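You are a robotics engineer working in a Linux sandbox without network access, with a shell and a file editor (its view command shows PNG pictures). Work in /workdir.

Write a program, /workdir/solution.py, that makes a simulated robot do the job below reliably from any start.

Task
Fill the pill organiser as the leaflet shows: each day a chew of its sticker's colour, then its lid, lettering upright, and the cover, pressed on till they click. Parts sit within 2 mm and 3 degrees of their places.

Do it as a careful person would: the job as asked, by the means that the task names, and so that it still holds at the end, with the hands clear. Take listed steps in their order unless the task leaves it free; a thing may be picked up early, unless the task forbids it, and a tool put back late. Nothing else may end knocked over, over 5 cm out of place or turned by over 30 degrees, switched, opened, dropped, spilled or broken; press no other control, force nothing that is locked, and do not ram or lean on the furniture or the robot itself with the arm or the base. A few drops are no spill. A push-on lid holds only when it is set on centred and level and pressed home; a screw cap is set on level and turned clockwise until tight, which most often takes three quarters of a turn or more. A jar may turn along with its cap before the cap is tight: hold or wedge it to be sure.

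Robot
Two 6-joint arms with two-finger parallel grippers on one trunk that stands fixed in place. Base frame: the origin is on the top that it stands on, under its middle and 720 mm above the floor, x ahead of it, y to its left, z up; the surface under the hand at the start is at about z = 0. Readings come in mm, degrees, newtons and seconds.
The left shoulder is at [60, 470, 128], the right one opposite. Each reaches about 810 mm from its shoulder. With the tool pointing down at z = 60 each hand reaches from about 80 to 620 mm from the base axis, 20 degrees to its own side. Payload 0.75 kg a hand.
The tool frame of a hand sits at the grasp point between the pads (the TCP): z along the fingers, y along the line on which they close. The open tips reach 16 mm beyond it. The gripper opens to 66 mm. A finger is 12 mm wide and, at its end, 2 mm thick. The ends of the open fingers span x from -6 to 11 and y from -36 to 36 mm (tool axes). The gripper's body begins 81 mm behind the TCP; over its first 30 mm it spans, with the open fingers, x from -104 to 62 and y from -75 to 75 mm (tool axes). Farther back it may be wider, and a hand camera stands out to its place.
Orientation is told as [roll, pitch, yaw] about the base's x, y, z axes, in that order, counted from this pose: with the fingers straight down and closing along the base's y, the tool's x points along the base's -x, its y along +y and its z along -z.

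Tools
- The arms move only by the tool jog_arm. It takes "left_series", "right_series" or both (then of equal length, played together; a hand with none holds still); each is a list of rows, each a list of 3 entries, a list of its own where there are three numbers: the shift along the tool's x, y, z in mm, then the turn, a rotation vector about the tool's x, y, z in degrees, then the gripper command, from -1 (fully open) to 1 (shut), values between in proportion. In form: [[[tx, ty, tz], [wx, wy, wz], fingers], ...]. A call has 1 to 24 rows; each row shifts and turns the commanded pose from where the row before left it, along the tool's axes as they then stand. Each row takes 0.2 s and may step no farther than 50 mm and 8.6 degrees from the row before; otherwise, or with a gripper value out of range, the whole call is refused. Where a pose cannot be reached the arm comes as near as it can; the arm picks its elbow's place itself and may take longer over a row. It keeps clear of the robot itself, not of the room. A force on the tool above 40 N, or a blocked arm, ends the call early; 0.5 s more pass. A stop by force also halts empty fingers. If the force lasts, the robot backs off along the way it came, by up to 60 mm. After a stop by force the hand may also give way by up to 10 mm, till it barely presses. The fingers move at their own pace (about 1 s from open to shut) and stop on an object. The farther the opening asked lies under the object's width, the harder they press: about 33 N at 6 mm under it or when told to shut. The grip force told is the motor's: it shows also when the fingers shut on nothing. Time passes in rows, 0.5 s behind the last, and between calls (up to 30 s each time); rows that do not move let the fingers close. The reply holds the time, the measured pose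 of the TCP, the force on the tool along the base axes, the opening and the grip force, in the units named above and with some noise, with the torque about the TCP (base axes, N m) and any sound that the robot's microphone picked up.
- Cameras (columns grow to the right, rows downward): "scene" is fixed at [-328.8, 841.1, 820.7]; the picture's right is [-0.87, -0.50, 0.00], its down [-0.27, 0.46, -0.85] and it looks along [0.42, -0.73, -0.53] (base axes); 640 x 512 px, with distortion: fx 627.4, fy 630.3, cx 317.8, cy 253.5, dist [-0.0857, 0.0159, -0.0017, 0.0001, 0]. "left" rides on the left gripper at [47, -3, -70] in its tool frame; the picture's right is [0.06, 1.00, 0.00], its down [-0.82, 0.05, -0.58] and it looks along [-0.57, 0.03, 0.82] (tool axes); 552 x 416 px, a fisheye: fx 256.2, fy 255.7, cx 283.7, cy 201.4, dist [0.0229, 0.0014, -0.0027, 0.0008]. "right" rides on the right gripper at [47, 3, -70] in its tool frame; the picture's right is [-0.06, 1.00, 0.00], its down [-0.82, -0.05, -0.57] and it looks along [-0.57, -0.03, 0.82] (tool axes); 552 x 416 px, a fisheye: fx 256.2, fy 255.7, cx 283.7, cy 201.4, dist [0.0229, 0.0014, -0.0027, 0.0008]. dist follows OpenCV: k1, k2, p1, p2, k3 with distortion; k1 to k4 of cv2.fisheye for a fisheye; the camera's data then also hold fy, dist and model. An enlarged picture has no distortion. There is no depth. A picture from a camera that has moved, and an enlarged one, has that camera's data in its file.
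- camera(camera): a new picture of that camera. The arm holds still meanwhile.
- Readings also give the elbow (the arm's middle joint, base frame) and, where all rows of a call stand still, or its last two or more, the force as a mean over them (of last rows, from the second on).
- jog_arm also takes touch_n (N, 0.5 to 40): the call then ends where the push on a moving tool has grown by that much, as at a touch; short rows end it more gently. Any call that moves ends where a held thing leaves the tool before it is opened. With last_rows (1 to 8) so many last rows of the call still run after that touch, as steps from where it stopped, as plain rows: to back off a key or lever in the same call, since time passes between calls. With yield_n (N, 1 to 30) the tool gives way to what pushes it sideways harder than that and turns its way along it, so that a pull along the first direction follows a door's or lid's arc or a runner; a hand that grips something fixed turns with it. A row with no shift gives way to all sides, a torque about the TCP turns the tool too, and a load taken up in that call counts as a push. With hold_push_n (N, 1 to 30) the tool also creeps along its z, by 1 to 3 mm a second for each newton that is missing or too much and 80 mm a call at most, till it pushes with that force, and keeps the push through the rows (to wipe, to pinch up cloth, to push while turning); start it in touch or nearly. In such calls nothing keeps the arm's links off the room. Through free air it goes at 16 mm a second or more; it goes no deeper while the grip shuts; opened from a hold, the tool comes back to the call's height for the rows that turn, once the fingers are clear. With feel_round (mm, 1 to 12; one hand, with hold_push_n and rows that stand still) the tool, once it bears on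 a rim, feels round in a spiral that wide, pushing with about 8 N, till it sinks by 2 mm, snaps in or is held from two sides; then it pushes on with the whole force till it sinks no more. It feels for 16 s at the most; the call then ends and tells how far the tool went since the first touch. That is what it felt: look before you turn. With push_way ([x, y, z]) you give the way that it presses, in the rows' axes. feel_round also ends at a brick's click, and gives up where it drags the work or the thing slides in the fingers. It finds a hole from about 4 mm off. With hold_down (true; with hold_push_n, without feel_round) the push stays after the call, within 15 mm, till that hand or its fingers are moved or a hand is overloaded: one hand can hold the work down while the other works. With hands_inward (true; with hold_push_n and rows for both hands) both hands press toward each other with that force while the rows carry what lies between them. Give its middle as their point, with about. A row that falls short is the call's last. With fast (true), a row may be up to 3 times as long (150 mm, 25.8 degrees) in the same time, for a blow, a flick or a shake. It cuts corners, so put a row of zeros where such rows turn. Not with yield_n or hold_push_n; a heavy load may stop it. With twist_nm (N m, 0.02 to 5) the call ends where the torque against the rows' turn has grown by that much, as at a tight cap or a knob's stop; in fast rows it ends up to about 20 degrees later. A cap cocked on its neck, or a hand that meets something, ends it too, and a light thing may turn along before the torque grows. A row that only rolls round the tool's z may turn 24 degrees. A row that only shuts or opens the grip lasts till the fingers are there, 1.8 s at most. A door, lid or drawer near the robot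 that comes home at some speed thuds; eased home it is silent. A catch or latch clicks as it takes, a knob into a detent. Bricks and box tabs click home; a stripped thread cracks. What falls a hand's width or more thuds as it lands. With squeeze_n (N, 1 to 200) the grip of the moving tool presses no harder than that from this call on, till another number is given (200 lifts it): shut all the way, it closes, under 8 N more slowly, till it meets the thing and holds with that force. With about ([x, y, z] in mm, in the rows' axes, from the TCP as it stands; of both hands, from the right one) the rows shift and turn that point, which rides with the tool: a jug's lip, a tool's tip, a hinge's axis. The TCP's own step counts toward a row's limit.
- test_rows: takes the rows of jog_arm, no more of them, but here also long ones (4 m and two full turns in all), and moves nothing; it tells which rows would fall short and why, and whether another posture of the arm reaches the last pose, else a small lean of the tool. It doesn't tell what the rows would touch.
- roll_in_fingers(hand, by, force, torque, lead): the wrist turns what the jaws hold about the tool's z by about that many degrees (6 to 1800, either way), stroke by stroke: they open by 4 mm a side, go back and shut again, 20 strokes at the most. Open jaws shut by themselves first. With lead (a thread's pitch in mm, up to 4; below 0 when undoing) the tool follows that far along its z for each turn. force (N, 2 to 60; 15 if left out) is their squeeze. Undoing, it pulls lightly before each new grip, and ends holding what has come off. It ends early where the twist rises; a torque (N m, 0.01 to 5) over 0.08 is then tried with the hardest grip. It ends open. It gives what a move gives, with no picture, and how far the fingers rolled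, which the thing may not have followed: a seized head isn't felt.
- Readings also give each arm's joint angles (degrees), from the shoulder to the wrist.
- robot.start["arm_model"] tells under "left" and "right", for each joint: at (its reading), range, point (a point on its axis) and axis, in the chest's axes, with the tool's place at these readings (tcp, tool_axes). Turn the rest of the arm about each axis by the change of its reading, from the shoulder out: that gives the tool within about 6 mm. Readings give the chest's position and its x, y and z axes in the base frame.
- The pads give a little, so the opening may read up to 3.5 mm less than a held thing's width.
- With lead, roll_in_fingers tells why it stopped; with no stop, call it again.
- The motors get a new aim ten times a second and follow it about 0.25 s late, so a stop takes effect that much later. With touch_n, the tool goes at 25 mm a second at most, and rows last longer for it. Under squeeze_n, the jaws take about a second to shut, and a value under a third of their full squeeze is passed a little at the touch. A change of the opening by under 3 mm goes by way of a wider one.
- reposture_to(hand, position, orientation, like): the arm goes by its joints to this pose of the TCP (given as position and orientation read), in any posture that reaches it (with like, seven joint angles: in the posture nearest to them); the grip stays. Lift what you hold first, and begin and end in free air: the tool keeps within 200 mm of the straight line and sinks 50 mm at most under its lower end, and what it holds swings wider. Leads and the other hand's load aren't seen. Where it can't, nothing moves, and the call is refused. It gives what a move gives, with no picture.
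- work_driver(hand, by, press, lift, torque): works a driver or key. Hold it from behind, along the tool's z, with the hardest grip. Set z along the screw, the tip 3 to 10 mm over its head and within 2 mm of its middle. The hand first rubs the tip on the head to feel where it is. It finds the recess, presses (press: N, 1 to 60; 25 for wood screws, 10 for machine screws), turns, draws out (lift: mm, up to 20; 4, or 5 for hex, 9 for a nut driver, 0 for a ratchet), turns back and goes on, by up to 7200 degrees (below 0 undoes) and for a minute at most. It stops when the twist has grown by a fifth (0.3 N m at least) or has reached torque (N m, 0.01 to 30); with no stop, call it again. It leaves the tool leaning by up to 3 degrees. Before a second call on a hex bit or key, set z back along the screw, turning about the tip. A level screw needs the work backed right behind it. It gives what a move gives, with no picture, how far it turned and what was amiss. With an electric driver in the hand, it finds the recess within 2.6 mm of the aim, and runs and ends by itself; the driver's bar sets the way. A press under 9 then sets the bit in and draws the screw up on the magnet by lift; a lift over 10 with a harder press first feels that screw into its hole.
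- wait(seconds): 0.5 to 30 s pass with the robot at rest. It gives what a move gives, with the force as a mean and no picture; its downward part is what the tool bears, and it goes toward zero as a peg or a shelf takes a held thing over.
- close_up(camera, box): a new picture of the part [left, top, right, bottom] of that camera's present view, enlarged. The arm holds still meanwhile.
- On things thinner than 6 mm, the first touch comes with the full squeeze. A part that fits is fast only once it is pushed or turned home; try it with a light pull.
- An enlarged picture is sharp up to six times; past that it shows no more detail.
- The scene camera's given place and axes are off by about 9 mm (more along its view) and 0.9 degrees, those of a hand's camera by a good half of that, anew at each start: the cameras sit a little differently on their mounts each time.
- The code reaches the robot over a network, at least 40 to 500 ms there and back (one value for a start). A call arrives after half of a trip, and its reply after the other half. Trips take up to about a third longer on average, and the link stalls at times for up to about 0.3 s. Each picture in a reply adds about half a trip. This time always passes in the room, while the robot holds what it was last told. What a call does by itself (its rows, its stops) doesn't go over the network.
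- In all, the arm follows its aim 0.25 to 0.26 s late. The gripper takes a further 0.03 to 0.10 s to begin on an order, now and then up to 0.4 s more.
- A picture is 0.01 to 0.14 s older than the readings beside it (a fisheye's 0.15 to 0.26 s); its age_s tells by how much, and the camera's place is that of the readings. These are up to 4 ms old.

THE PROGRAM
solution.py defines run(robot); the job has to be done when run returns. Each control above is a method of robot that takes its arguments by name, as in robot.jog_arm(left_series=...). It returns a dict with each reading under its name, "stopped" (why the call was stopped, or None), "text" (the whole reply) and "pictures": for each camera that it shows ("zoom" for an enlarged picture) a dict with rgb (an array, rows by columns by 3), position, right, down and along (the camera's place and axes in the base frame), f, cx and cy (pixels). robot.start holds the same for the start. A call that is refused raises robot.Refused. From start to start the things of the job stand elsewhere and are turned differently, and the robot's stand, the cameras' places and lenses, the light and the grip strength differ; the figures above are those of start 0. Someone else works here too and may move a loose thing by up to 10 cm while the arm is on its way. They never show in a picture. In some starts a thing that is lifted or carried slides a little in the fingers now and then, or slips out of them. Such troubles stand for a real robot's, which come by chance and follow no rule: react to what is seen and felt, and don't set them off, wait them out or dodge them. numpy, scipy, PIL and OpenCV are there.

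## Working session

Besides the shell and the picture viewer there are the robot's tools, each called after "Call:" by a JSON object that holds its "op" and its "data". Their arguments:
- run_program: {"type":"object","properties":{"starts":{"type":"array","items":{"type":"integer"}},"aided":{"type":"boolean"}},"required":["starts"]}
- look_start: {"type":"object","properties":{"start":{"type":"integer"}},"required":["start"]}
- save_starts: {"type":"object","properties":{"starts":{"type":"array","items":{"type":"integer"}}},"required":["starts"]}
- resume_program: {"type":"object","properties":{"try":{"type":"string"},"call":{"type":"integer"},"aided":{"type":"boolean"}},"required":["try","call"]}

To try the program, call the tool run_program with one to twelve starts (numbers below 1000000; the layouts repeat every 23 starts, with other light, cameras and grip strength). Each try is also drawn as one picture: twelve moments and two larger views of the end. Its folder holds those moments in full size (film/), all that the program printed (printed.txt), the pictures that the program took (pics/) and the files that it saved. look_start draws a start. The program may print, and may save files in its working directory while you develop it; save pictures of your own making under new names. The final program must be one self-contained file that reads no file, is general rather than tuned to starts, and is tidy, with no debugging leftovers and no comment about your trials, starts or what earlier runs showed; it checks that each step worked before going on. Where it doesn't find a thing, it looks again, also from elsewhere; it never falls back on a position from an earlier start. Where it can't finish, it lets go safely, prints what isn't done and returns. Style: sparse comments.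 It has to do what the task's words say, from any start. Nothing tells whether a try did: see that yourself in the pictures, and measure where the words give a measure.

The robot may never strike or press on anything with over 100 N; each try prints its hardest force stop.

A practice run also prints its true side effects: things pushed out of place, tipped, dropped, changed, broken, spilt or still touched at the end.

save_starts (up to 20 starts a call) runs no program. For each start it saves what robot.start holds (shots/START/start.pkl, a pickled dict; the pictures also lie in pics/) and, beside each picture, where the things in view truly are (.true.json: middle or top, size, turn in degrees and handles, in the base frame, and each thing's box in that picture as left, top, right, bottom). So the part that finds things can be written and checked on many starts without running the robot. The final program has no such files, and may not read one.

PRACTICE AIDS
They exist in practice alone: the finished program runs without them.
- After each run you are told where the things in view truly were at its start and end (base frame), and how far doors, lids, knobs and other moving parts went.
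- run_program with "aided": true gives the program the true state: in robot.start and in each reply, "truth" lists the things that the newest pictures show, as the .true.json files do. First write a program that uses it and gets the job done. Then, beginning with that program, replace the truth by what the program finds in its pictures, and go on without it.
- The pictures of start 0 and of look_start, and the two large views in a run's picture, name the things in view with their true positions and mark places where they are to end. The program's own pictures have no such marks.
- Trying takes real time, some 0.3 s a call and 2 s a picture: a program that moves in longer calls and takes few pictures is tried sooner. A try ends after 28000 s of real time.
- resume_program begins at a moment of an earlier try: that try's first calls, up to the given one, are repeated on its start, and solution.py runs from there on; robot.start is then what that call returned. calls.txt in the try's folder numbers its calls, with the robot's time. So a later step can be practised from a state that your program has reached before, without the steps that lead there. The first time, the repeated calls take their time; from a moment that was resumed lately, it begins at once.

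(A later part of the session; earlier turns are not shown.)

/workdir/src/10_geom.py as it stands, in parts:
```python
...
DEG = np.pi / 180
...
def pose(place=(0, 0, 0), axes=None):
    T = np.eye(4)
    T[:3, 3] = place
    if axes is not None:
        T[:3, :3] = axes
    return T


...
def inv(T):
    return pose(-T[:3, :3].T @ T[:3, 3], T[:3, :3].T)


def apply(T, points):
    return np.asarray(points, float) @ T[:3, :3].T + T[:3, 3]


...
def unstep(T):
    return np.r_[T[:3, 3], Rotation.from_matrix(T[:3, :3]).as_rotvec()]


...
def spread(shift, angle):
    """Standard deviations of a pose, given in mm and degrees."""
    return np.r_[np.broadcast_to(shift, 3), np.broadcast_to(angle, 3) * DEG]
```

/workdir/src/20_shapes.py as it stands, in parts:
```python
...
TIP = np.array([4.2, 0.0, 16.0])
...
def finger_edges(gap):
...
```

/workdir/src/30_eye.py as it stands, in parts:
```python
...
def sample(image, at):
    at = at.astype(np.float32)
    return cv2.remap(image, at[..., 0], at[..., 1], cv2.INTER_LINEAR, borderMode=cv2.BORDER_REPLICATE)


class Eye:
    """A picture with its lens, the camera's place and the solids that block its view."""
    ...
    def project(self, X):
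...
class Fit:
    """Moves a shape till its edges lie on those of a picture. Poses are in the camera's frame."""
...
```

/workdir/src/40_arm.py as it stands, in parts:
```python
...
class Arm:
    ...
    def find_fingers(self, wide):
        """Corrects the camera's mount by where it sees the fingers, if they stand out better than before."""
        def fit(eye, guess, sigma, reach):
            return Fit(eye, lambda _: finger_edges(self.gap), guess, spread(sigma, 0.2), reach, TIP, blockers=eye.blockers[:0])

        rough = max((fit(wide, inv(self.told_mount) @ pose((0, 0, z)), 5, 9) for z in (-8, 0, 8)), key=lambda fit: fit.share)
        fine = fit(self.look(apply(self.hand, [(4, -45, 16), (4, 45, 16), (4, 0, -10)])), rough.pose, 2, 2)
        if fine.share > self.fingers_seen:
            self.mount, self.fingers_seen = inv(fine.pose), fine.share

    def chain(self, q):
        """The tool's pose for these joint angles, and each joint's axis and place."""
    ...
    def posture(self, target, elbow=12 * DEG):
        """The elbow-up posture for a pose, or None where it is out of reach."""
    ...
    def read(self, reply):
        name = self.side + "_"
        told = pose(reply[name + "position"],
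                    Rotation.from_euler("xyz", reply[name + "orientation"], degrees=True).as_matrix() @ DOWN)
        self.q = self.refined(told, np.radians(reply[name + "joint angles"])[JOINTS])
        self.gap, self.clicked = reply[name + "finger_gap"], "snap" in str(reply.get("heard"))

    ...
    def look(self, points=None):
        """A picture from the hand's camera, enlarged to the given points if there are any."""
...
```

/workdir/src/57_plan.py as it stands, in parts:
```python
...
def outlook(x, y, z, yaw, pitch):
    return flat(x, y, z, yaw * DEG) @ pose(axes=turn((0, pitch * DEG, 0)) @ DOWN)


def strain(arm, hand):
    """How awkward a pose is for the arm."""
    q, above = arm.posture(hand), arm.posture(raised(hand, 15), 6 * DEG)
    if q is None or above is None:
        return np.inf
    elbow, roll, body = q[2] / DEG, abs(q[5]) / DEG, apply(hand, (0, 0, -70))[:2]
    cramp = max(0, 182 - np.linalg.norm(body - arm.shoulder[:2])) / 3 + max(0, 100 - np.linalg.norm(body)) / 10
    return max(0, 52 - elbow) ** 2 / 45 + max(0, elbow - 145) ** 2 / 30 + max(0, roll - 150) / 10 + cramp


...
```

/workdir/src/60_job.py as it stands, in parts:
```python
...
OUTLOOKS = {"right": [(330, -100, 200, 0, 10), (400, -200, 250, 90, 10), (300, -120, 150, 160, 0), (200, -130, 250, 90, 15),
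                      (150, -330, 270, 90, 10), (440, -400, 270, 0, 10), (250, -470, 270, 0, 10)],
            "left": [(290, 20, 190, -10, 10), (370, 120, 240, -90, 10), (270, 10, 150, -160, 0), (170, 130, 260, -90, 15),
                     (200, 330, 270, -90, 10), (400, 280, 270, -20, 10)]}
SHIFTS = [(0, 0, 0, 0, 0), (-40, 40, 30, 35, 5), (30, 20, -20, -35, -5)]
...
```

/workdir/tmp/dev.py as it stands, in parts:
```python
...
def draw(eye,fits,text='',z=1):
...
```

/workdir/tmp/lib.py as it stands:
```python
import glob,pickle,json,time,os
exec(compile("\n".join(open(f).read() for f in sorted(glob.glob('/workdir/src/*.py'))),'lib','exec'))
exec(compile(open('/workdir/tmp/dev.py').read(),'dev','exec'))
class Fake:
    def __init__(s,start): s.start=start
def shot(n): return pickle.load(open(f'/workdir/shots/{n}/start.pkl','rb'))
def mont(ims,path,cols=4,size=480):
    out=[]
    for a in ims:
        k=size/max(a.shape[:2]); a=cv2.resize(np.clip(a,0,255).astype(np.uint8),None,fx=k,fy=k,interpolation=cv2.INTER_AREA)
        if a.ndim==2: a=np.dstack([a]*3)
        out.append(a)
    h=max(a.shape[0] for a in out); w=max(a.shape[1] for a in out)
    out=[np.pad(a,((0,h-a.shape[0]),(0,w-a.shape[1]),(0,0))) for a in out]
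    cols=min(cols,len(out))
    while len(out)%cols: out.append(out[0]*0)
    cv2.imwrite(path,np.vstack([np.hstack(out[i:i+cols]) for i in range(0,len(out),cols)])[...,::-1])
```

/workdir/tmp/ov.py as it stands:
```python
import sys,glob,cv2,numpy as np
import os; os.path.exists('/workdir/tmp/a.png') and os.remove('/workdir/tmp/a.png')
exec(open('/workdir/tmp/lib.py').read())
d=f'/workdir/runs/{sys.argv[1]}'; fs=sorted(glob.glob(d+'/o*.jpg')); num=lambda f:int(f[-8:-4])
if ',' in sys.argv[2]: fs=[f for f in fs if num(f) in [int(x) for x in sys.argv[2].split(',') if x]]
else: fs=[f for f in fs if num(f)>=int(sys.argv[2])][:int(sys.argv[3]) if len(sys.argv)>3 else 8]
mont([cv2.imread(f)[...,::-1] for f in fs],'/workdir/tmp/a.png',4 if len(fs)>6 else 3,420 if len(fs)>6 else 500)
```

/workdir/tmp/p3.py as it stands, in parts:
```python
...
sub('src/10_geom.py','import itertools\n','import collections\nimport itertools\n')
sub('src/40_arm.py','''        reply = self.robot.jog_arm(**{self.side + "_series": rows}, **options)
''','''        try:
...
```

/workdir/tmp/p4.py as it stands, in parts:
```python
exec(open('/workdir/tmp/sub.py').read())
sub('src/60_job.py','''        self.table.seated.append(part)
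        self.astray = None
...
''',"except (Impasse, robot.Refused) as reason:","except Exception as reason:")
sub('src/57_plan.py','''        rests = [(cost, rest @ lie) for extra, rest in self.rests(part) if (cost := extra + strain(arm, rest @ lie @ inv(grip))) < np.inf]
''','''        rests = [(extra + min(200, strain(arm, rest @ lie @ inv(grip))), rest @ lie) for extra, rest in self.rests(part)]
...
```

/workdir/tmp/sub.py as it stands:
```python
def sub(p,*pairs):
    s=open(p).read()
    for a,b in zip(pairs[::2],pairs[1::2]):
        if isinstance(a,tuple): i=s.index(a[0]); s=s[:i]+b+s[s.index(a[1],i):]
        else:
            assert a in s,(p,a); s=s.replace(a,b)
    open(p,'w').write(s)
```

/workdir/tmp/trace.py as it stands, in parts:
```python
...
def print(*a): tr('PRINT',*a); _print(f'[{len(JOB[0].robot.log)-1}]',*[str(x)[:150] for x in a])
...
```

```bash
cd /workdir && python3 tmp/ov.py 034_start56 27,28,31,32,5,4, ; grep -h FINGERS runs/03[24]_*/trace.txt | cut -c1-80 | awk '{print}' | sort -k4,4n | head -50
```

```text
[28]   FINGERS left 0.62 [ 2.   0.9 13.8  0.2  0.1  0. ]
[28]   FINGERS left 0.74 [-3.1 -7.5  4.9 -0.  -0.1 -0.3]
[32]   FINGERS left 0.74 [-3.1 -7.5  4.9 -0.  -0.1 -0.3]
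[36]   FINGERS left 0.74 [-3.1 -7.5  4.9 -0.  -0.1 -0.3]
[40]   FINGERS left 0.74 [-3.1 -7.5  4.9 -0.  -0.1 -0.3]
[44]   FINGERS left 0.74 [-3.1 -7.5  4.9 -0.  -0.1 -0.3]
[48]   FINGERS left 0.74 [-3.1 -7.5  4.9 -0.  -0.1 -0.3]
[5]   FINGERS right 0.81 [-4.4 -3.6  5.   0.   0.  -0. ]
[5]   FINGERS right 0.86 [-5.2 -0.3  1.   0.2 -0.   0.5]
[29]   FINGERS left 0.88 [ 1.4  6.5 -3.1 -0.2 -0.1 -0.5]
[33]   FINGERS left 0.88 [ 1.2  6.7 -3.1 -0.2  0.  -0.6]
[37]   FINGERS left 0.88 [ 1.2  6.7 -3.1 -0.2  0.  -0.6]
[41]   FINGERS left 0.88 [ 1.2  6.7 -3.1 -0.2  0.  -0.6]
[45]   FINGERS left 0.88 [ 1.2  6.7 -3.1 -0.2  0.  -0.6]
[49]   FINGERS left 0.88 [ 1.2  6.7 -3.1 -0.2  0.  -0.6]
[28]   FINGERS left 0.9 [-5.7  4.  -1.8 -0.1  0.3 -0.3]
[5]   FINGERS right 0.9 [-2.1  1.9  1.7 -0.  -0.   0.1]
[5]   FINGERS right 0.94 [-0.5  1.2  1.8 -0.4  0.1 -0.1]
[32]   FINGERS left 0.96 [-5.8  4.1 -2.  -0.1  0.3 -0.4]
[36]   FINGERS left 0.96 [-5.8  4.1 -2.  -0.1  0.3 -0.4]
[40]   FINGERS left 0.96 [-5.8  4.1 -2.  -0.1  0.3 -0.4]
[44]   FINGERS left 0.96 [-5.8  4.1 -2.  -0.1  0.3 -0.4]
[48]   FINGERS left 0.96 [-5.8  4.1 -2.  -0.1  0.3 -0.4]
[9]   FINGERS right 0.96 [-0.4  1.2  1.7 -0.4  0.  -0.1]
[13]   FINGERS right 0.97 [-0.3  1.2  1.6 -0.4  0.  -0. ]
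[17]   FINGERS right 0.97 [-0.3  1.2  1.6 -0.4  0.  -0. ]
[21]   FINGERS right 0.97 [-0.3  1.2  1.6 -0.4  0.  -0. ]
[25]   FINGERS right 0.97 [-0.3  1.2  1.6 -0.4  0.  -0. ]
[29]   FINGERS right 0.97 [-0.3  1.2  1.6 -0.4  0.  -0. ]
[5]   FINGERS right 0.97 [-8.4  3.7  1.6 -0.1 -0.3 -0.2]
[9]   FINGERS right 0.98 [-2.1  1.9  1.8 -0.  -0.1  0. ]
[28]   FINGERS left 0.99 [ 3.1  1.1 -2.5 -0.4 -0.1 -0.2]
[32]   FINGERS left 0.99 [ 3.2 -0.1 17.3  0.1  0.1  0.2]
[5]   FINGERS right 0.99 [ 2.1  0.1  7.5 -0.   0.   0.9]
[5]   FINGERS right 0.99 [-6.1  2.4 -3.7 -0.  -0.   0.5]
[28]   FINGERS left 1.0 [ 0.   0.7 -1.1  0.   0.3 -0.6]
[28]   FINGERS left 1.0 [ 0.2 -8.3  5.1  0.2  0.2  0.4]
[28]   FINGERS left 1.0 [ 1.8 -4.3 -0.1 -0.4 -0.  -0.1]
[28]   FINGERS left 1.0 [ 3.2  2.7  6.9  0.   0.3 -0.1]
[28]   FINGERS left 1.0 [-0.5 -0.6  1.4 -0.1  0.3 -0.4]
[28]   FINGERS left 1.0 [-1.1  4.   0.4 -0.1 -0.   0. ]
[28]   FINGERS left 1.0 [-1.4  4.6  5.2 -0.2  0.   0.1]
[28]   FINGERS left 1.0 [-1.5 -1.1 -2.9 -0.1  0.1 -0.2]
[28]   FINGERS left 1.0 [-1.6  3.7 -2.  -0.2  0.3 -0. ]
[28]   FINGERS left 1.0 [-2.4  1.2  7.5 -0.1  0.3 -0.2]
[28]   FINGERS left 1.0 [-3.2  2.1  8.5 -0.1  0.3  0.6]
[28]   FINGERS left 1.0 [-4.   0.7  2.3 -0.1  0.2 -0.1]
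[29]   FINGERS left 1.0 [ 1.5  4.7 -7.7  0.1  0.5 -0.5]
[29]   FINGERS left 1.0 [ 3.9  2.4  1.6  0.   0.3 -0. ]
[34]   FINGERS left 1.0 [-1.9  6.1 -2.3 -0.1  0.2 -0.3]
```

View /workdir/tmp/a.png

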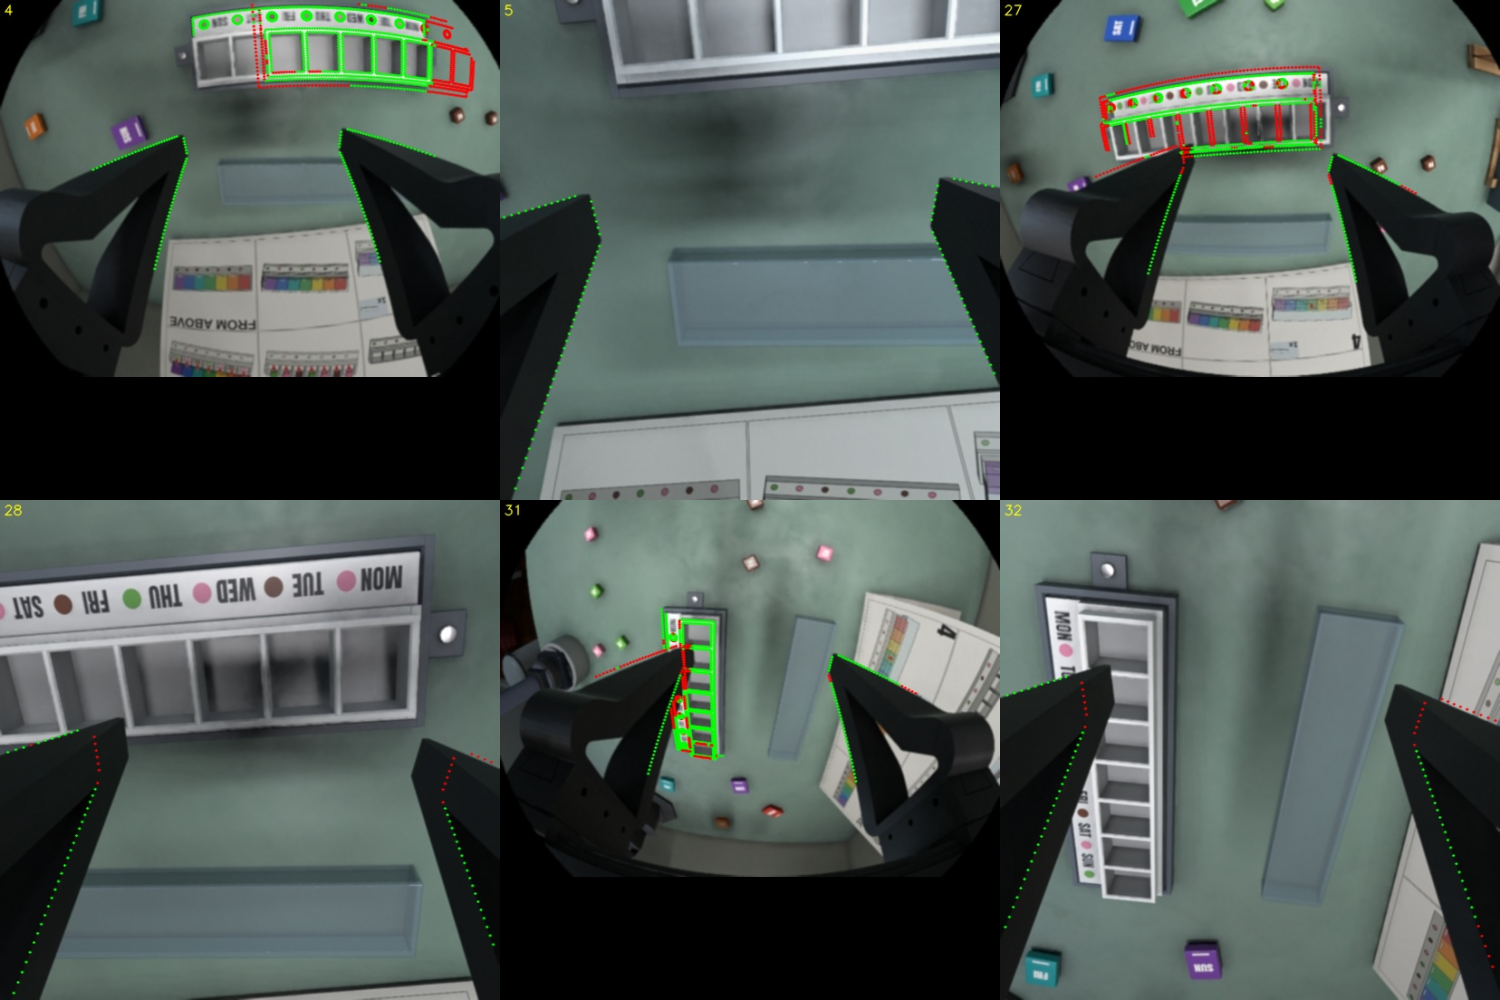

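```bash
cd /workdir && cp tmp/a.png tmp/b.png; python3 - <<'EOF'
import cv2
exec(open('tmp/lib.py').read())
L=[('034_start50',n) for n in (585,587,594,598,603,615)]+[('034_start54',n) for n in (476,478,494,498,506,513)]
mont([cv2.imread(f'runs/{r}/o{n:04d}.jpg')[...,::-1] for r,n in L],'tmp/a.png',4,480)
EOF
```

```text
(no output)
```

View /workdir/tmp/a.png

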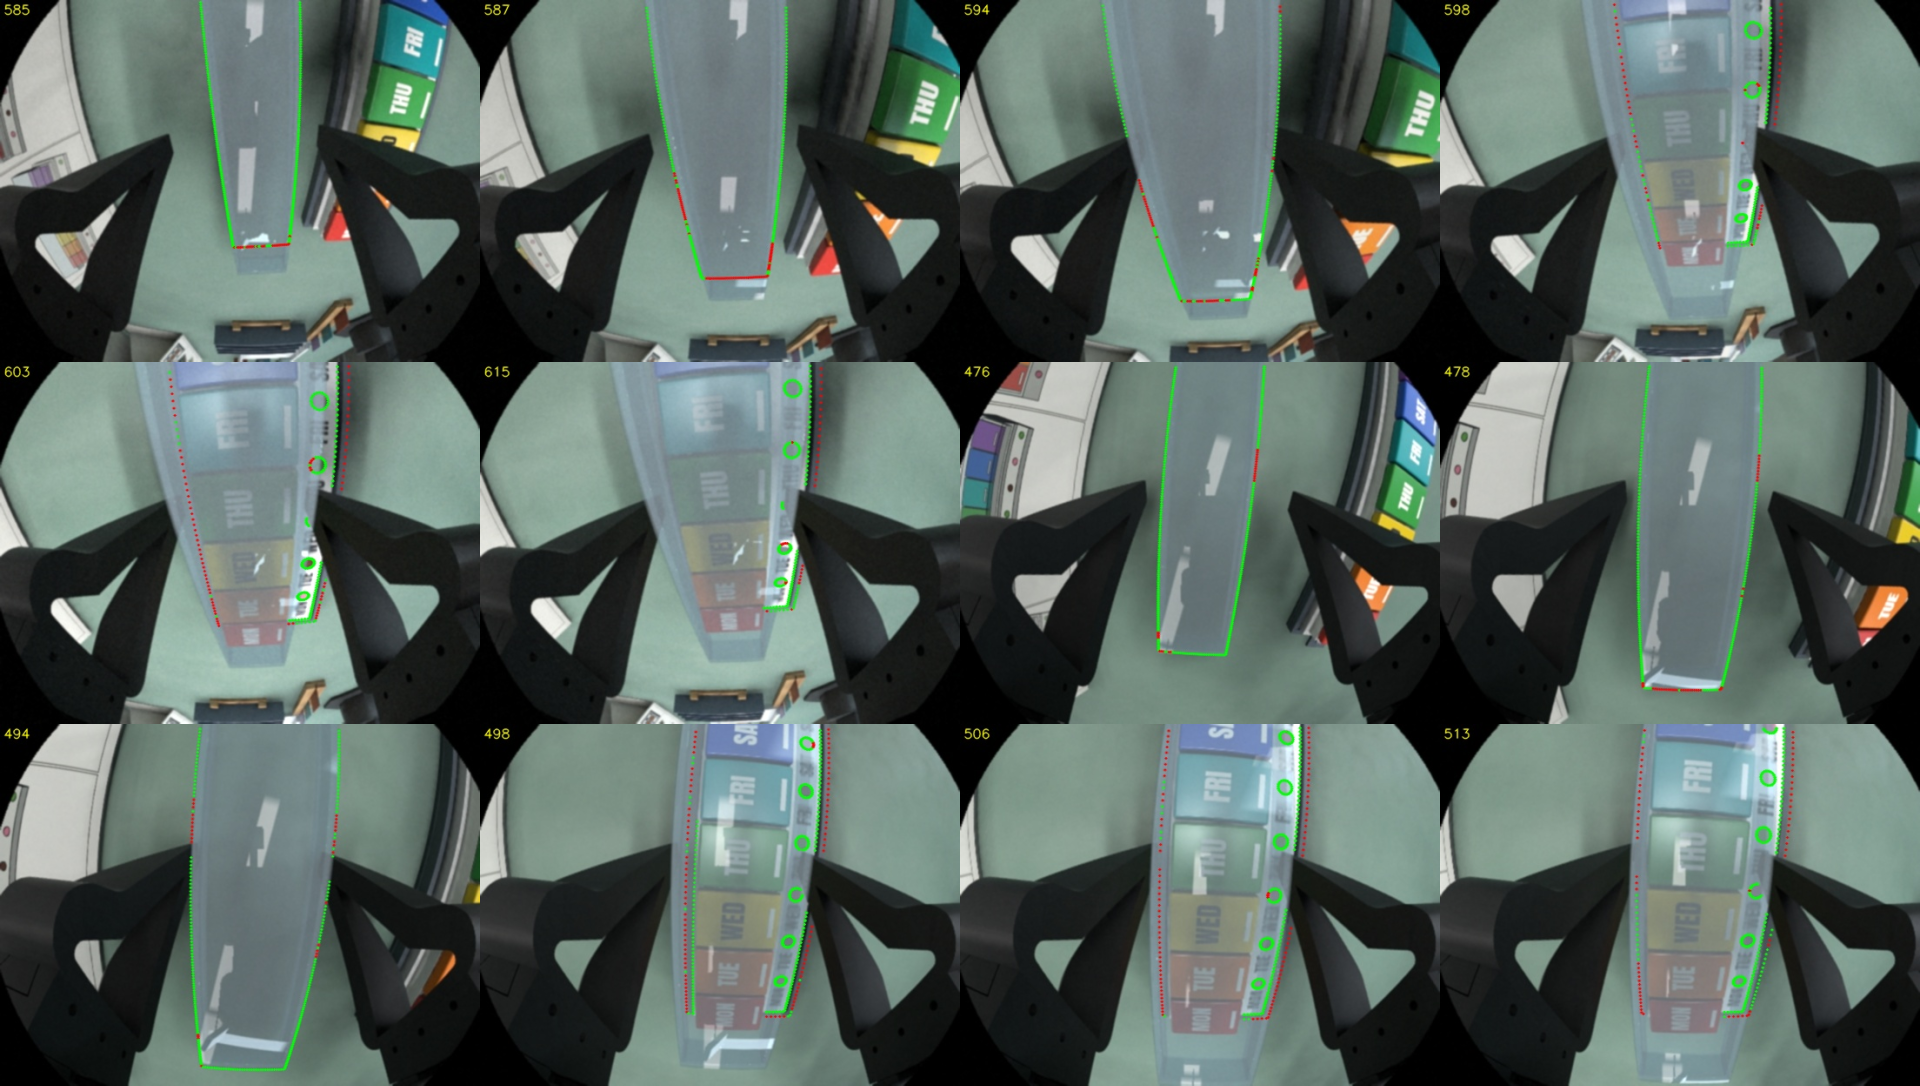

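```bash
cd /workdir && cat tmp/dev.py | head -60; python3 - <<'EOF'
import pickle,glob,numpy as np
log=pickle.load(open('runs/034_start44/log.pkl','rb'))
for i in range(366,373):
    n,k,r=log[i]; print(i,n,r.get('right_joint angles'),r.get('right_position'),r.get('right_elbow'))
print(log[0][2]['arm_model']['right']['range'])
for d in sorted(glob.glob('runs/03[24]_*')):
    log=pickle.load(open(d+'/log.pkl','rb'))
    out=[]
    for s in ('left','right'):
        q=np.array([r[s+'_joint angles']+r[s+'_elbow'] for n,k,r in log if s+'_elbow' in r])
        out.append(f"{s} q1min {q[:,1].min():.0f} q0 {q[:,0].min():.0f}..{q[:,0].max():.0f} ex {q[:,7].min():.0f} ey {np.abs(q[:,8]).max():.0f}")
    print(d[5:],*out)
EOF
```

```text
import pickle,time,traceback
np.set_printoptions(precision=1,suppress=True,linewidth=200)
def draw(eye,fits,text='',z=1):
    im=eye.rgb*min(3,200/max(np.percentile(eye.rgb,98),1))
    im=np.ascontiguousarray(cv2.resize(im.clip(0,255).astype(np.uint8),None,fx=z,fy=z,interpolation=cv2.INTER_CUBIC))
    for f in fits:
        if not f.count: continue
        at=(eye.project(apply(f.pose,f.edges[:,:3]))+.5)*z-.5
        for p,a in zip(at,f.agree): cv2.circle(im,(int(p[0]*16),int(p[1]*16)),14,(0,255,0) if a else (255,0,0),-1,cv2.LINE_AA,4)
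    cv2.putText(im,text,(4,16),0,.5,(255,255,0),1,cv2.LINE_AA)
    return im
def vec(T): return unstep(T)/np.r_[1,1,1,DEG,DEG,DEG]
class Rec:
    def __init__(s,robot):
        s.r=robot; s.start=robot.start; s.log=[('start',{},robot.start)]; s.Refused=robot.Refused; s.hook=None
    def __getattr__(s,n):
        def f(**k):
            t=time.time()
            r=getattr(s.r,n)(**k); r['_dt']=time.time()-t; s.log.append((n,k,{**r,'pictures':{c:{**p,'rgb':cv2.imencode('.png',p['rgb'])[1]} for c,p in (r.get('pictures') or {}).items()}}))
            if s.hook: s.hook(n,k,r)
            return r
        return f
    def save(s): pickle.dump(s.log,open('log.pkl','wb'))
366 camera None None None
367 test_rows None None None
368 jog_arm [80.7, 1.3, 0.0, 81.6, -15.9, 110.9, -47.3] [161.5, -166.7, 276.6] [71.1, -404.2, 427.0]
369 camera None None None
370 test_rows None None None
371 jog_arm [80.0, -36.3, 0.0, 109.2, -12.8, 116.1, -48.7] [120.9, -354.0, 300.1] [38.0, -597.9, 404.9]
372 camera None None None
[[-175.0, 175.0], [-104.0, 70.0], [0.0, 0.0], [2.0, 178.0], [-175.0, 175.0], [-105.0, 126.0], [-175.0, 175.0]]
032_start34 left q1min -26 q0 10..81 ex -2 ey 530 right q1min -31 q0 -33..82 ex -18 ey 563
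032_start35 left q1min -26 q0 9..76 ex 0 ey 530 right q1min -31 q0 0..96 ex -17 ey 562
032_start37 left q1min -26 q0 8..76 ex -3 ey 529 right q1min -31 q0 -0..76 ex -16 ey 562
032_start38 left q1min -26 q0 8..90 ex 2 ey 531 right q1min -31 q0 -0..86 ex -16 ey 564
032_start39 left q1min -26 q0 10..75 ex 2 ey 529 right q1min -31 q0 -20..78 ex -17 ey 562
032_start40 left q1min -26 q0 10..80 ex -1 ey 530 right q1min -31 q0 -1..81 ex -17 ey 562
032_start41 left q1min -26 q0 10..84 ex 1 ey 530 right q1min -31 q0 -14..80 ex -18 ey 562
032_start42 left q1min -26 q0 10..77 ex -2 ey 530 right q1min -31 q0 -8..82 ex -17 ey 563
034_start43 left q1min -26 q0 10..75 ex -3 ey 529 right q1min -31 q0 -1..82 ex -17 ey 563
034_start44 left q1min -26 q0 8..96 ex -3 ey 530 right q1min -36 q0 -0..95 ex -18 ey 598
034_start45 left q1min -26 q0 0..86 ex -2 ey 530 right q1min -31 q0 -1..86 ex -17 ey 562
034_start48 left q1min -26 q0 10..74 ex 2 ey 530 right q1min -31 q0 -0..82 ex -18 ey 561
034_start49 left q1min -26 q0 10..75 ex -0 ey 530 right q1min -31 q0 -0..82 ex -16 ey 562
034_start50 left q1min -26 q0 10..91 ex -2 ey 529 right q1min -31 q0 -0..102 ex -17 ey 563
034_start51 left q1min -31 q0 8..74 ex -10 ey 544 right q1min -40 q0 -11..83 ex -41 ey 615
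034_start52 left q1min -31 q0 10..76 ex -10 ey 546 right q1min -41 q0 -12..86 ex -43 ey 618
034_start53 left q1min -32 q0 7..80 ex -15 ey 545 right q1min -40 q0 -12..82 ex -41 ey 615
034_start54 left q1min -26 q0 8..76 ex -3 ey 530 right q1min -31 q0 -0..77 ex -19 ey 562
034_start55 left q1min -26 q0 9..78 ex -3 ey 530 right q1min -31 q0 -5..77 ex -19 ey 563
034_start56 left q1min -26 q0 10..83 ex 3 ey 531 right q1min -31 q0 -0..70 ex -16 ey 563
```

```bash
cd /workdir && ls runs/034_start44/film; python3 - <<'EOF'
import cv2,glob
exec(open('tmp/lib.py').read())
fs=[sorted(glob.glob('runs/034_start44/film/*'))[0],'runs/034_start44/pics/000_scene.png','runs/034_start54/pics/000_scene.png']
mont([cv2.imread(f)[...,::-1] for f in fs],'tmp/a.png',3,600)
EOF
```

```text
00_0s.png
01_40s.png
02_89s.png
03_128s.png
04_184s.png
05_262s.png
06_325s.png
07_450s.png
08_623s.png
09_774s.png
10_906s.png
11_1044s.png
```

View /workdir/tmp/a.png

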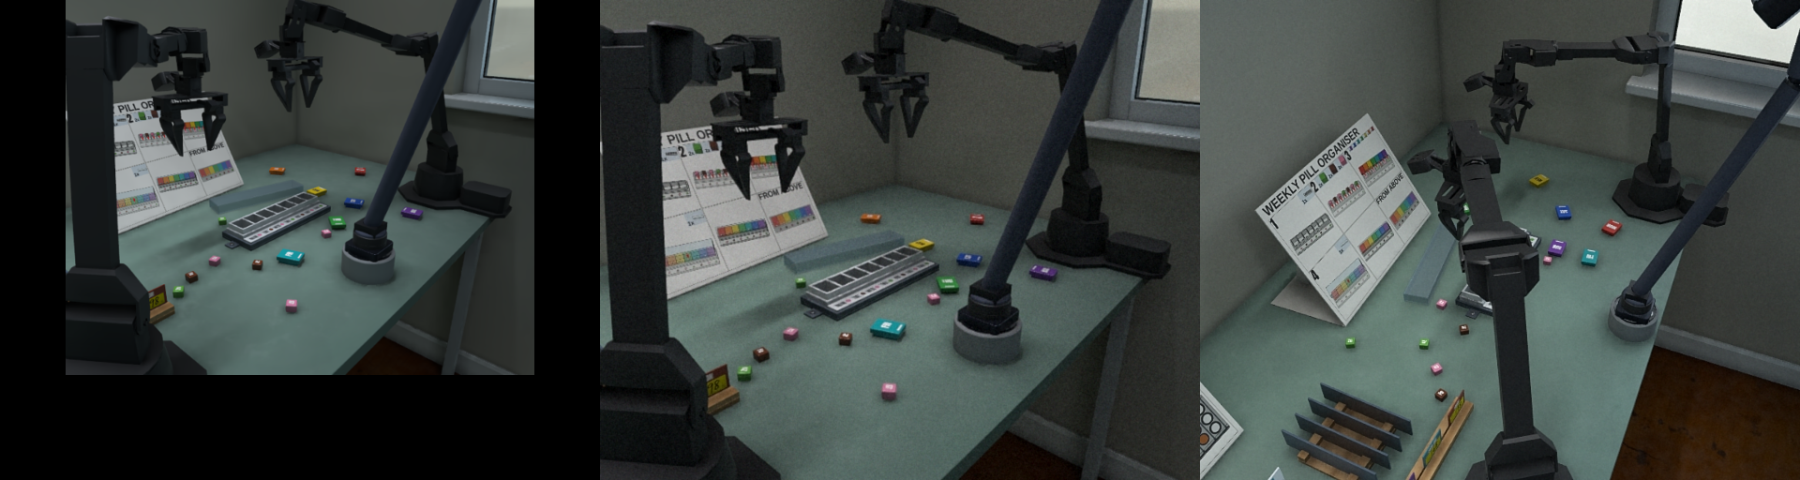

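```bash
cd /workdir && cat > tmp/t60.py <<'EOF'
import pickle,glob,numpy as np,cv2,sys
for f in sorted(glob.glob('/workdir/src/*.py')): exec(open(f).read())
np.set_printoptions(precision=1,suppress=True,linewidth=200)
D=[]
for d in sorted(glob.glob('/workdir/runs/03[24]_*')+glob.glob('/workdir/runs/028_*')):
    log=pickle.load(open(d+'/log.pkl','rb'))
    out=[]
    for s in ('left','right'):
        q=np.array([[i,abs(r[s+'_elbow'][1])]+r[s+'_position'] for i,(n,k,r) in enumerate(log) if s+'_elbow' in r and r[s+'_position'][2]<130] or [[0]*5])
        out.append(f"{s} {q[q[:,1].argmax()].astype(int)}")
    if max(int(o.split()[2].strip('[]')) if o.split()[1]=='[' else int(o.split()[2]) for o in out)>490: print(d[14:],*out)
    D.append((d,[(i,n,k,r) for i,(n,k,r) in enumerate(log[:50])]))
pickle.dump(D,open('/workdir/tmp/surveys.pkl','wb'))
class R: pass
R.start=pickle.load(open('/workdir/shots/0/start.pkl','rb'))
for side in OUTLOOKS:
    arm=Arm(R,side)
    for view in OUTLOOKS[side]:
        o=[]
        for shift in SHIFTS:
            q=arm.posture(outlook(*(view + np.multiply(shift, (1, np.sign(arm.shoulder[1]), 1, 1, 1)))))
            o.append(None if q is None else arm.chain(q)[2][2][:2].astype(int))
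        print(side,view,*o)
EOF
python3 tmp/t60.py
```

```text
028_start29 left [337 492 165 256  86] right [ 389  500   58 -222   87]
028_start34 left [ 46 382 374 201  88] right [ 529  527  163 -304   90]
028_start36 left [144 475 175 220  89] right [ 505  510  216 -333   87]
032_start38 left [ 81 411 416 281  87] right [ 525  499  182 -348   88]
032_start39 left [293 423 247 209  82] right [ 505  536  138 -306   88]
034_start44 left [139 500 198 292  84] right [ 488  518   46 -281   87]
034_start45 left [101 518  58 255  91] right [ 286  508  133 -295   84]
034_start50 left [ 45 471 141 224  86] right [ 493  471  425 -469   25]
034_start52 left [314 495 163 258  86] right [ 367  501   57 -221   88]
right (330, -100, 200, 0, 10) [ 174 -331] [ 152 -348] [ 170 -350]
right (400, -200, 250, 90, 10) [ 181 -361] [ 122 -407] [ 196 -375]
right (300, -120, 150, 160, 0) [ 133 -363] [  90 -418] [ 147 -371]
right (200, -130, 250, 90, 15) [  99 -359] [  70 -406] [ 106 -384]
right (150, -330, 270, 90, 10) [  14 -558] [  40 -609] [ -17 -549]
right (440, -400, 270, 0, 10) [ 185 -448] [ 155 -455] [ 188 -457]
right (250, -470, 270, 0, 10) [ -12 -470] [ -37 -464] [  -2 -462]
left (290, 20, 190, -10, 10) [177 267] [141 337] [175 281]
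left (370, 120, 240, -90, 10) [189 309] [173 336] [184 339]
left (270, 10, 150, -160, 0) [145 282] [116 316] [166 284]
left (170, 130, 260, -90, 15) [ 89 364] [ 82 396] [ 82 404]
left (200, 330, 270, -90, 10) [ 14 526] [ -5 542] [ -8 527]
left (400, 280, 270, -20, 10) [174 407] [138 439] [172 415]
```

```bash
cd /workdir && python3 - <<'EOF'
exec(open('tmp/sub.py').read())
sub('src/60_job.py','(150, -330, 270, 90, 10)','(190, -270, 250, 90, 10)')
sub('src/60_job.py','(200, 330, 270, -90, 10)','(210, 310, 260, -90, 10)')
sub('src/57_plan.py','''    return max(0, 52 - elbow) ** 2 / 45 + max(0, elbow - 145) ** 2 / 30 + max(0, roll - 150) / 10 + cramp
''','''    cramp += max(0, abs(arm.chain(q)[2][2, 1]) - abs(arm.shoulder[1]) - 30) ** 2 / 100
    return max(0, 52 - elbow) ** 2 / 45 + max(0, elbow - 145) ** 2 / 30 + max(0, roll - 150) / 10 + cramp
''')
sub('src/57_plan.py','''"""How awkward a pose is for the arm."""''','''"""How awkward a pose is for the arm. An elbow that sticks out sideways could meet a wall."""''')
EOF
cat > tmp/t61.py <<'EOF'
import pickle,glob,numpy as np,cv2,sys
for f in sorted(glob.glob('/workdir/src/*.py')): exec(open(f).read())
np.set_printoptions(precision=1,suppress=True,linewidth=200)
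class R: pass
R.start=pickle.load(open('/workdir/shots/0/start.pkl','rb'))
for side in OUTLOOKS:
    arm=Arm(R,side); view=OUTLOOKS[side][4]
    print(side,[arm.chain(arm.posture(outlook(*(view + np.multiply(shift, (1, np.sign(arm.shoulder[1]), 1, 1, 1))))))[2][2][:2].astype(int) for shift in SHIFTS])
def vec(T): return unstep(T)/np.r_[1,1,1,DEG,DEG,DEG]
def dec(p): return {**p,'rgb':cv2.imdecode(p['rgb'],1)}
for d,log in pickle.load(open('/workdir/tmp/surveys.pkl','rb'))[::2]:
    R.start=log[0][3]; o=[]
    for side in OUTLOOKS:
        p=[r['pictures']['zoom'] for i,n,k,r in log if n=='close_up' and k['camera']==side][0]
        g=Eye(dec(p)).grey; h,w=g.shape
        fing=g[int(.75*h):,:int(.04*w)]
        o.append(np.r_[np.percentile(g,[2,10,20,30,50,70])].astype(int))
    print(d[14:],*o)
EOF
python3 tmp/t61.py
```

```text
right [array([  44, -497]), array([  35, -550]), array([  32, -501])]
left [array([ 27, 511]), array([  8, 530]), array([  8, 517])]
028_start29 [ 28  47  59  77  98 119] [ 24  51  68  80  93 107]
028_start31 [ 10  20  57  72  88 101] [15 23 61 73 88 97]
028_start33 [18 34 66 76 89 99] [13 20 58 71 85 92]
028_start35 [ 21  32  65  81  99 112] [ 22  36  80  97 109 117]
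032_start34 [ 27  40  54  68  91 132] [ 27  52  63  79  93 106]
032_start37 [ 12  23  66  80 103 115] [ 15  25  70  82  95 103]
032_start39 [ 10  21  54  69  88 104] [ 23  48  91 103 114 124]
032_start41 [ 17  33  71  83  94 101] [18 44 75 86 93 99]
034_start43 [10 21 50 61 75 86] [ 16  26  72  85  97 107]
034_start45 [17 31 60 69 80 91] [ 17  36  66  79  96 102]
034_start49 [ 17  21  60  72  88 100] [ 28  73  87  97 105 112]
034_start51 [24 31 41 50 64 70] [27 51 63 73 83 91]
034_start53 [ 20  36  74  92 108 120] [ 16  45  70  82  94 104]
034_start55 [ 11  29  59  73  87 101] [ 19  47  75  85  96 103]
```

Call:
{"op": "save_starts", "data": {"starts": [1000,1001,1002,1003,1004,1005,1006,1007,1008,1009,1010,1011,1012,1013,1014,1015,1016,1017,1018,1019]}}

```text
shots/1000: start.pkl, pics/000_scene.true.json, pics/000_right.true.json, pics/000_left.true.json
shots/1001: start.pkl, pics/000_scene.true.json, pics/000_right.true.json, pics/000_left.true.json
shots/1002: start.pkl, pics/000_scene.true.json, pics/000_right.true.json, pics/000_left.true.json
shots/1003: start.pkl, pics/000_scene.true.json, pics/000_right.true.json, pics/000_left.true.json
shots/1004: start.pkl, pics/000_scene.true.json, pics/000_right.true.json, pics/000_left.true.json
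shots/1005: start.pkl, pics/000_scene.true.json, pics/000_right.true.json, pics/000_left.true.json
shots/1006: start.pkl, pics/000_scene.true.json, pics/000_right.true.json, pics/000_left.true.json
shots/1007: start.pkl, pics/000_scene.true.json, pics/000_right.true.json, pics/000_left.true.json
shots/1008: start.pkl, pics/000_scene.true.json, pics/000_right.true.json, pics/000_left.true.json
shots/1009: start.pkl, pics/000_scene.true.json, pics/000_right.true.json, pics/000_left.true.json
shots/1010: start.pkl, pics/000_scene.true.json, pics/000_right.true.json, pics/000_left.true.json
shots/1011: start.pkl, pics/000_scene.true.json, pics/000_right.true.json, pics/000_left.true.json
shots/1012: start.pkl, pics/000_scene.true.json, pics/000_right.true.json, pics/000_left.true.json
shots/1013: start.pkl, pics/000_scene.true.json, pics/000_right.true.json, pics/000_left.true.json
shots/1014: start.pkl, pics/000_scene.true.json, pics/000_right.true.json, pics/000_left.true.json
shots/1015: start.pkl, pics/000_scene.true.json, pics/000_right.true.json, pics/000_left.true.json
shots/1016: start.pkl, pics/000_scene.true.json, pics/000_right.true.json, pics/000_left.true.json
shots/1017: start.pkl, pics/000_scene.true.json, pics/000_right.true.json, pics/000_left.true.json
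shots/1018: start.pkl, pics/000_scene.true.json, pics/000_right.true.json, pics/000_left.true.json
shots/1019: start.pkl, pics/000_scene.true.json, pics/000_right.true.json, pics/000_left.true.json
```

```bash
cd /workdir && python3 - <<'EOF'
exec(open('tmp/sub.py').read())
sub('src/60_job.py','(190, -270, 250, 90, 10)','(200, -250, 250, 90, 10)')
sub('src/40_arm.py',('        def fit(eye, guess, sigma, reach):','        if fine.share > self.fingers_seen:'),'''        def fit(eye, guess):
            return Fit(eye, lambda _: edges, guess, spread(2, 0.2), 1.5, TIP, blockers=eye.blockers[:0])

        edges, told = finger_edges(self.gap), inv(self.told_mount)
        black, middling = np.percentile(wide.grey[100:-100, 100:-100], (3, 50))
        pale = wide.grey.clip(*black + np.array([0.25, 0.6], np.float32) * (middling - black))
        shifts = np.array(list(itertools.product(range(-24, 25, 2), repeat=3)))
        outside, inside = (sample(pale, wide.project(apply(told, shifts[:, None] + edges[::2, :3] + way * edges[::2, 6:9])))
                           for way in (1.5, -1.5))
        rough = fit(wide, told @ pose(shifts[(outside - inside).sum(1).argmax()]))
        fine = fit(self.look(apply(self.hand, [(4, -45, 16), (4, 45, 16), (4, 0, -10)])), rough.pose)
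''')
EOF
sed -n 25,45p src/40_arm.py; cat tmp/sub.py
cat > tmp/t62.py <<'EOF'
import pickle,glob,numpy as np,cv2,sys,time
for f in sorted(glob.glob('/workdir/src/*.py')): exec(open(f).read())
exec(open('/workdir/tmp/dev.py').read())
class R: pass
def dec(p): return {**p,'rgb':cv2.imdecode(p['rgb'],1)}
if sys.argv[1]=='s':
  for d,log in pickle.load(open('/workdir/tmp/surveys.pkl','rb')):
    R.start=log[0][3]; o=[]
    for side in OUTLOOKS:
        arm=Arm(R,side); res=[]
        for j,(i,n,k,r) in enumerate(log):
            if n=='close_up' and k['camera']==side and log[j-1][1]=='camera':
                arm.fingers_seen=0; arm.look=lambda pts:Eye(dec(r['pictures']['zoom']))
                arm.find_fingers(Eye(dec(log[j-1][3]['pictures'][side]))); res.append((arm.fingers_seen,vec(inv(arm.told_mount)@arm.mount)[:3]))
        o.append(f"{side} {[round(float(s),2) for s,_ in res]} {res[0][1]} ptp {np.ptp([v for _,v in res],axis=0).max():.1f}")
    if any(len(x)>62 or '[1.0]' not in x for x in o): print(d[14:],*o)
else:
  S=[]
  for f in sorted(glob.glob('/workdir/shots/*/start.pkl')):
    R.start=pickle.load(open(f,'rb'))
    for side in OUTLOOKS:
        arm=Arm(R,side); e=Eye(R.start['pictures'][side]); arm.look=lambda pts:e; t=time.time()
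        arm.find_fingers(e); v=vec(inv(arm.told_mount)@arm.mount); S.append(v)
        if arm.fingers_seen<.9: print(f.split('/')[-2],side,round(arm.fingers_seen,2),v,round(time.time()-t,1))
  print(len(S),np.std(S,0),np.abs(S).max(0))
EOF
python3 tmp/t62.py s; python3 tmp/t62.py x
```

```text
        self.read(start)
        self.lens = Eye(start["pictures"][side])
        self.mount = self.told_mount = inv(self.chain(self.q)[0]) @ self.lens.place
        self.fingers_seen = 0.0

    def find_fingers(self, wide):
        """Corrects the camera's mount by where it sees the fingers, if they stand out better than before."""
        def fit(eye, guess):
            return Fit(eye, lambda _: edges, guess, spread(2, 0.2), 1.5, TIP, blockers=eye.blockers[:0])

        edges, told = finger_edges(self.gap), inv(self.told_mount)
        black, middling = np.percentile(wide.grey[100:-100, 100:-100], (3, 50))
        pale = wide.grey.clip(*black + np.array([0.25, 0.6], np.float32) * (middling - black))
        shifts = np.array(list(itertools.product(range(-24, 25, 2), repeat=3)))
        outside, inside = (sample(pale, wide.project(apply(told, shifts[:, None] + edges[::2, :3] + way * edges[::2, 6:9])))
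                           for way in (1.5, -1.5))
        rough = fit(wide, told @ pose(shifts[(outside - inside).sum(1).argmax()]))
        fine = fit(self.look(apply(self.hand, [(4, -45, 16), (4, 45, 16), (4, 0, -10)])), rough.pose)
        if fine.share > self.fingers_seen:
            self.mount, self.fingers_seen = inv(fine.pose), fine.share

def sub(p,*pairs):
    s=open(p).read()
    for a,b in zip(pairs[::2],pairs[1::2]):
        if isinstance(a,tuple): i=s.index(a[0]); s=s[:i]+b+s[s.index(a[1],i):]
        else:
            assert a in s,(p,a); s=s.replace(a,b)
    open(p,'w').write(s)
028_start29 right [0.69, 0.96, 0.96, 0.98, 0.82, 0.62, 0.61] [ 0.9  0.  13.8] ptp 8.1 left [1.0] [-5.1 -3.3 14.2] ptp 0.0
028_start31 right [0.99] [ 2.3  1.5 -8.4] ptp 0.0 left [0.99] [-1.   0.9 -3.7] ptp 0.0
028_start32 right [0.89, 0.98] [3.2 1.2 0.1] ptp 0.1 left [0.97] [-12.   -3.1   0.8] ptp 0.0
028_start33 right [0.99] [ 3.  -3.7  0.9] ptp 0.0 left [1.0] [ 4.6  0.9 -8.5] ptp 0.0
028_start34 right [0.68, 0.99] [-4.4 -8.5 10. ] ptp 4.9 left [0.74] [ 1.2 -2.3 13.1] ptp 0.0
028_start35 right [0.86, 0.82] [-5.6 -0.7  1.3] ptp 0.1 left [1.0] [ 1.4  4.8 -7.7] ptp 0.0
028_start36 right [1.0] [ 0.3 -6.8  3.5] ptp 0.0 left [1.0, 1.0, 1.0, 0.97, 0.97, 1.0] [ -5.1  -2.4 -10.7] ptp 0.1
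032_start34 right [0.68, 1.0] [-4.4 -8.5 10. ] ptp 4.9 left [0.74] [ 1.2 -2.3 13.1] ptp 0.0
032_start35 right [0.86, 0.83] [-5.2 -0.3  1. ] ptp 0.4 left [1.0] [ 1.5  4.7 -7.7] ptp 0.0
032_start38 right [0.95, 0.98, 0.95, 0.96, 0.9, 0.97, 0.94] [-0.5  1.2  1.8] ptp 0.2 left [1.0] [-1.9  6.1 -2.3] ptp 0.0
032_start39 right [0.99] [-6.1  2.4 -3.7] ptp 0.0 left [1.0] [ 0.2 -8.3  5.1] ptp 0.0
034_start43 right [1.0] [ 2.3 -3.6 -0.6] ptp 0.0 left [0.99] [ 3.1  1.1 -2.5] ptp 0.0
034_start48 right [0.97] [-8.5  3.7  1.7] ptp 0.0 left [1.0] [-1.5 -1.1 -2.9] ptp 0.0
034_start49 right [1.0] [-0.3  1.2 -2.4] ptp 0.0 left [1.0, 0.99] [ 3.3 -0.1 17.3] ptp 0.1
034_start51 right [0.68, 0.98] [-2.3 -2.3  6. ] ptp 4.3 left [0.67, 0.66, 0.79, 0.73, 0.84, 0.63] [-1.4 -2.3 13.2] ptp 15.8
034_start54 right [0.99] [2.1 0.1 7.5] ptp 0.0 left [0.9, 0.96, 0.84, 0.92, 0.91, 0.91] [-5.7  4.  -1.8] ptp 0.3
034_start56 right [1.0] [-2.1  2.7  0.7] ptp 0.0 left [0.99, 0.98, 0.97, 0.97, 0.97, 1.0] [ -3.2  -2.9 -14.2] ptp 0.1
1009 right 0.53 [ 0.7 -1.3  8.3  0.   0.1  0.2] 0.2
1009 left 0.57 [-0.5 -3.8  6.9 -0.1 -0.  -0. ] 0.2
1011 left 0.56 [-0.1 -8.1 10.5  0.   0.2  0.3] 0.2
1014 left 0.76 [-2.  -0.9 11.4 -0.2  0.  -0.3] 0.2
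1018 left 0.85 [ 2.2 -0.  -6.5 -0.1 -0.  -0.2] 0.2
13 left 0.9 [-1.7 -8.7  3.5 -0.   0.  -0.3] 0.2
14 right 0.9 [-2.5  4.8 -8.4  0.2 -0.  -0. ] 0.2
2 right 0.54 [-4.9 -7.9 11.8 -0.  -0.1 -0.2] 0.2
2 left 0.58 [-0.4 -0.6  9.7  0.   0.   0. ] 0.2
3 right 0.55 [-11.   -7.5  12.4   0.    0.    0. ] 0.2
3 left 0.73 [ -2.6 -10.3  12.9   0.1   0.2   0.3] 0.2
96 [3.  3.4 6.9 0.1 0.2 0.3] [11.  10.3 17.1  0.4  0.4  0.9]
```

```bash
cd /workdir && cat > tmp/t63.py <<'EOF'
exec(open('/workdir/tmp/t62.py').read().split("if sys.argv")[0]); exec(open('/workdir/tmp/lib.py').read())
ims=[]; F=[]
_f=Fit.__init__
def fi(s,*a,**k): _f(s,*a,**k); F.append(s)
Fit.__init__=fi
for n,side in ((1009,'right'),(1011,'left'),(2,'right'),(3,'left')):
    R.start=pickle.load(open(f'/workdir/shots/{n}/start.pkl','rb'))
    arm=Arm(R,side); e=Eye(R.start['pictures'][side]); arm.look=lambda pts:e; arm.find_fingers(e)
    ims.append(draw(e,F[-1:],str(n),2)[160:660,240:900])
mont(ims,'/workdir/tmp/a.png',2,660)
EOF
python3 tmp/t63.py
```

```text
(no output)
```

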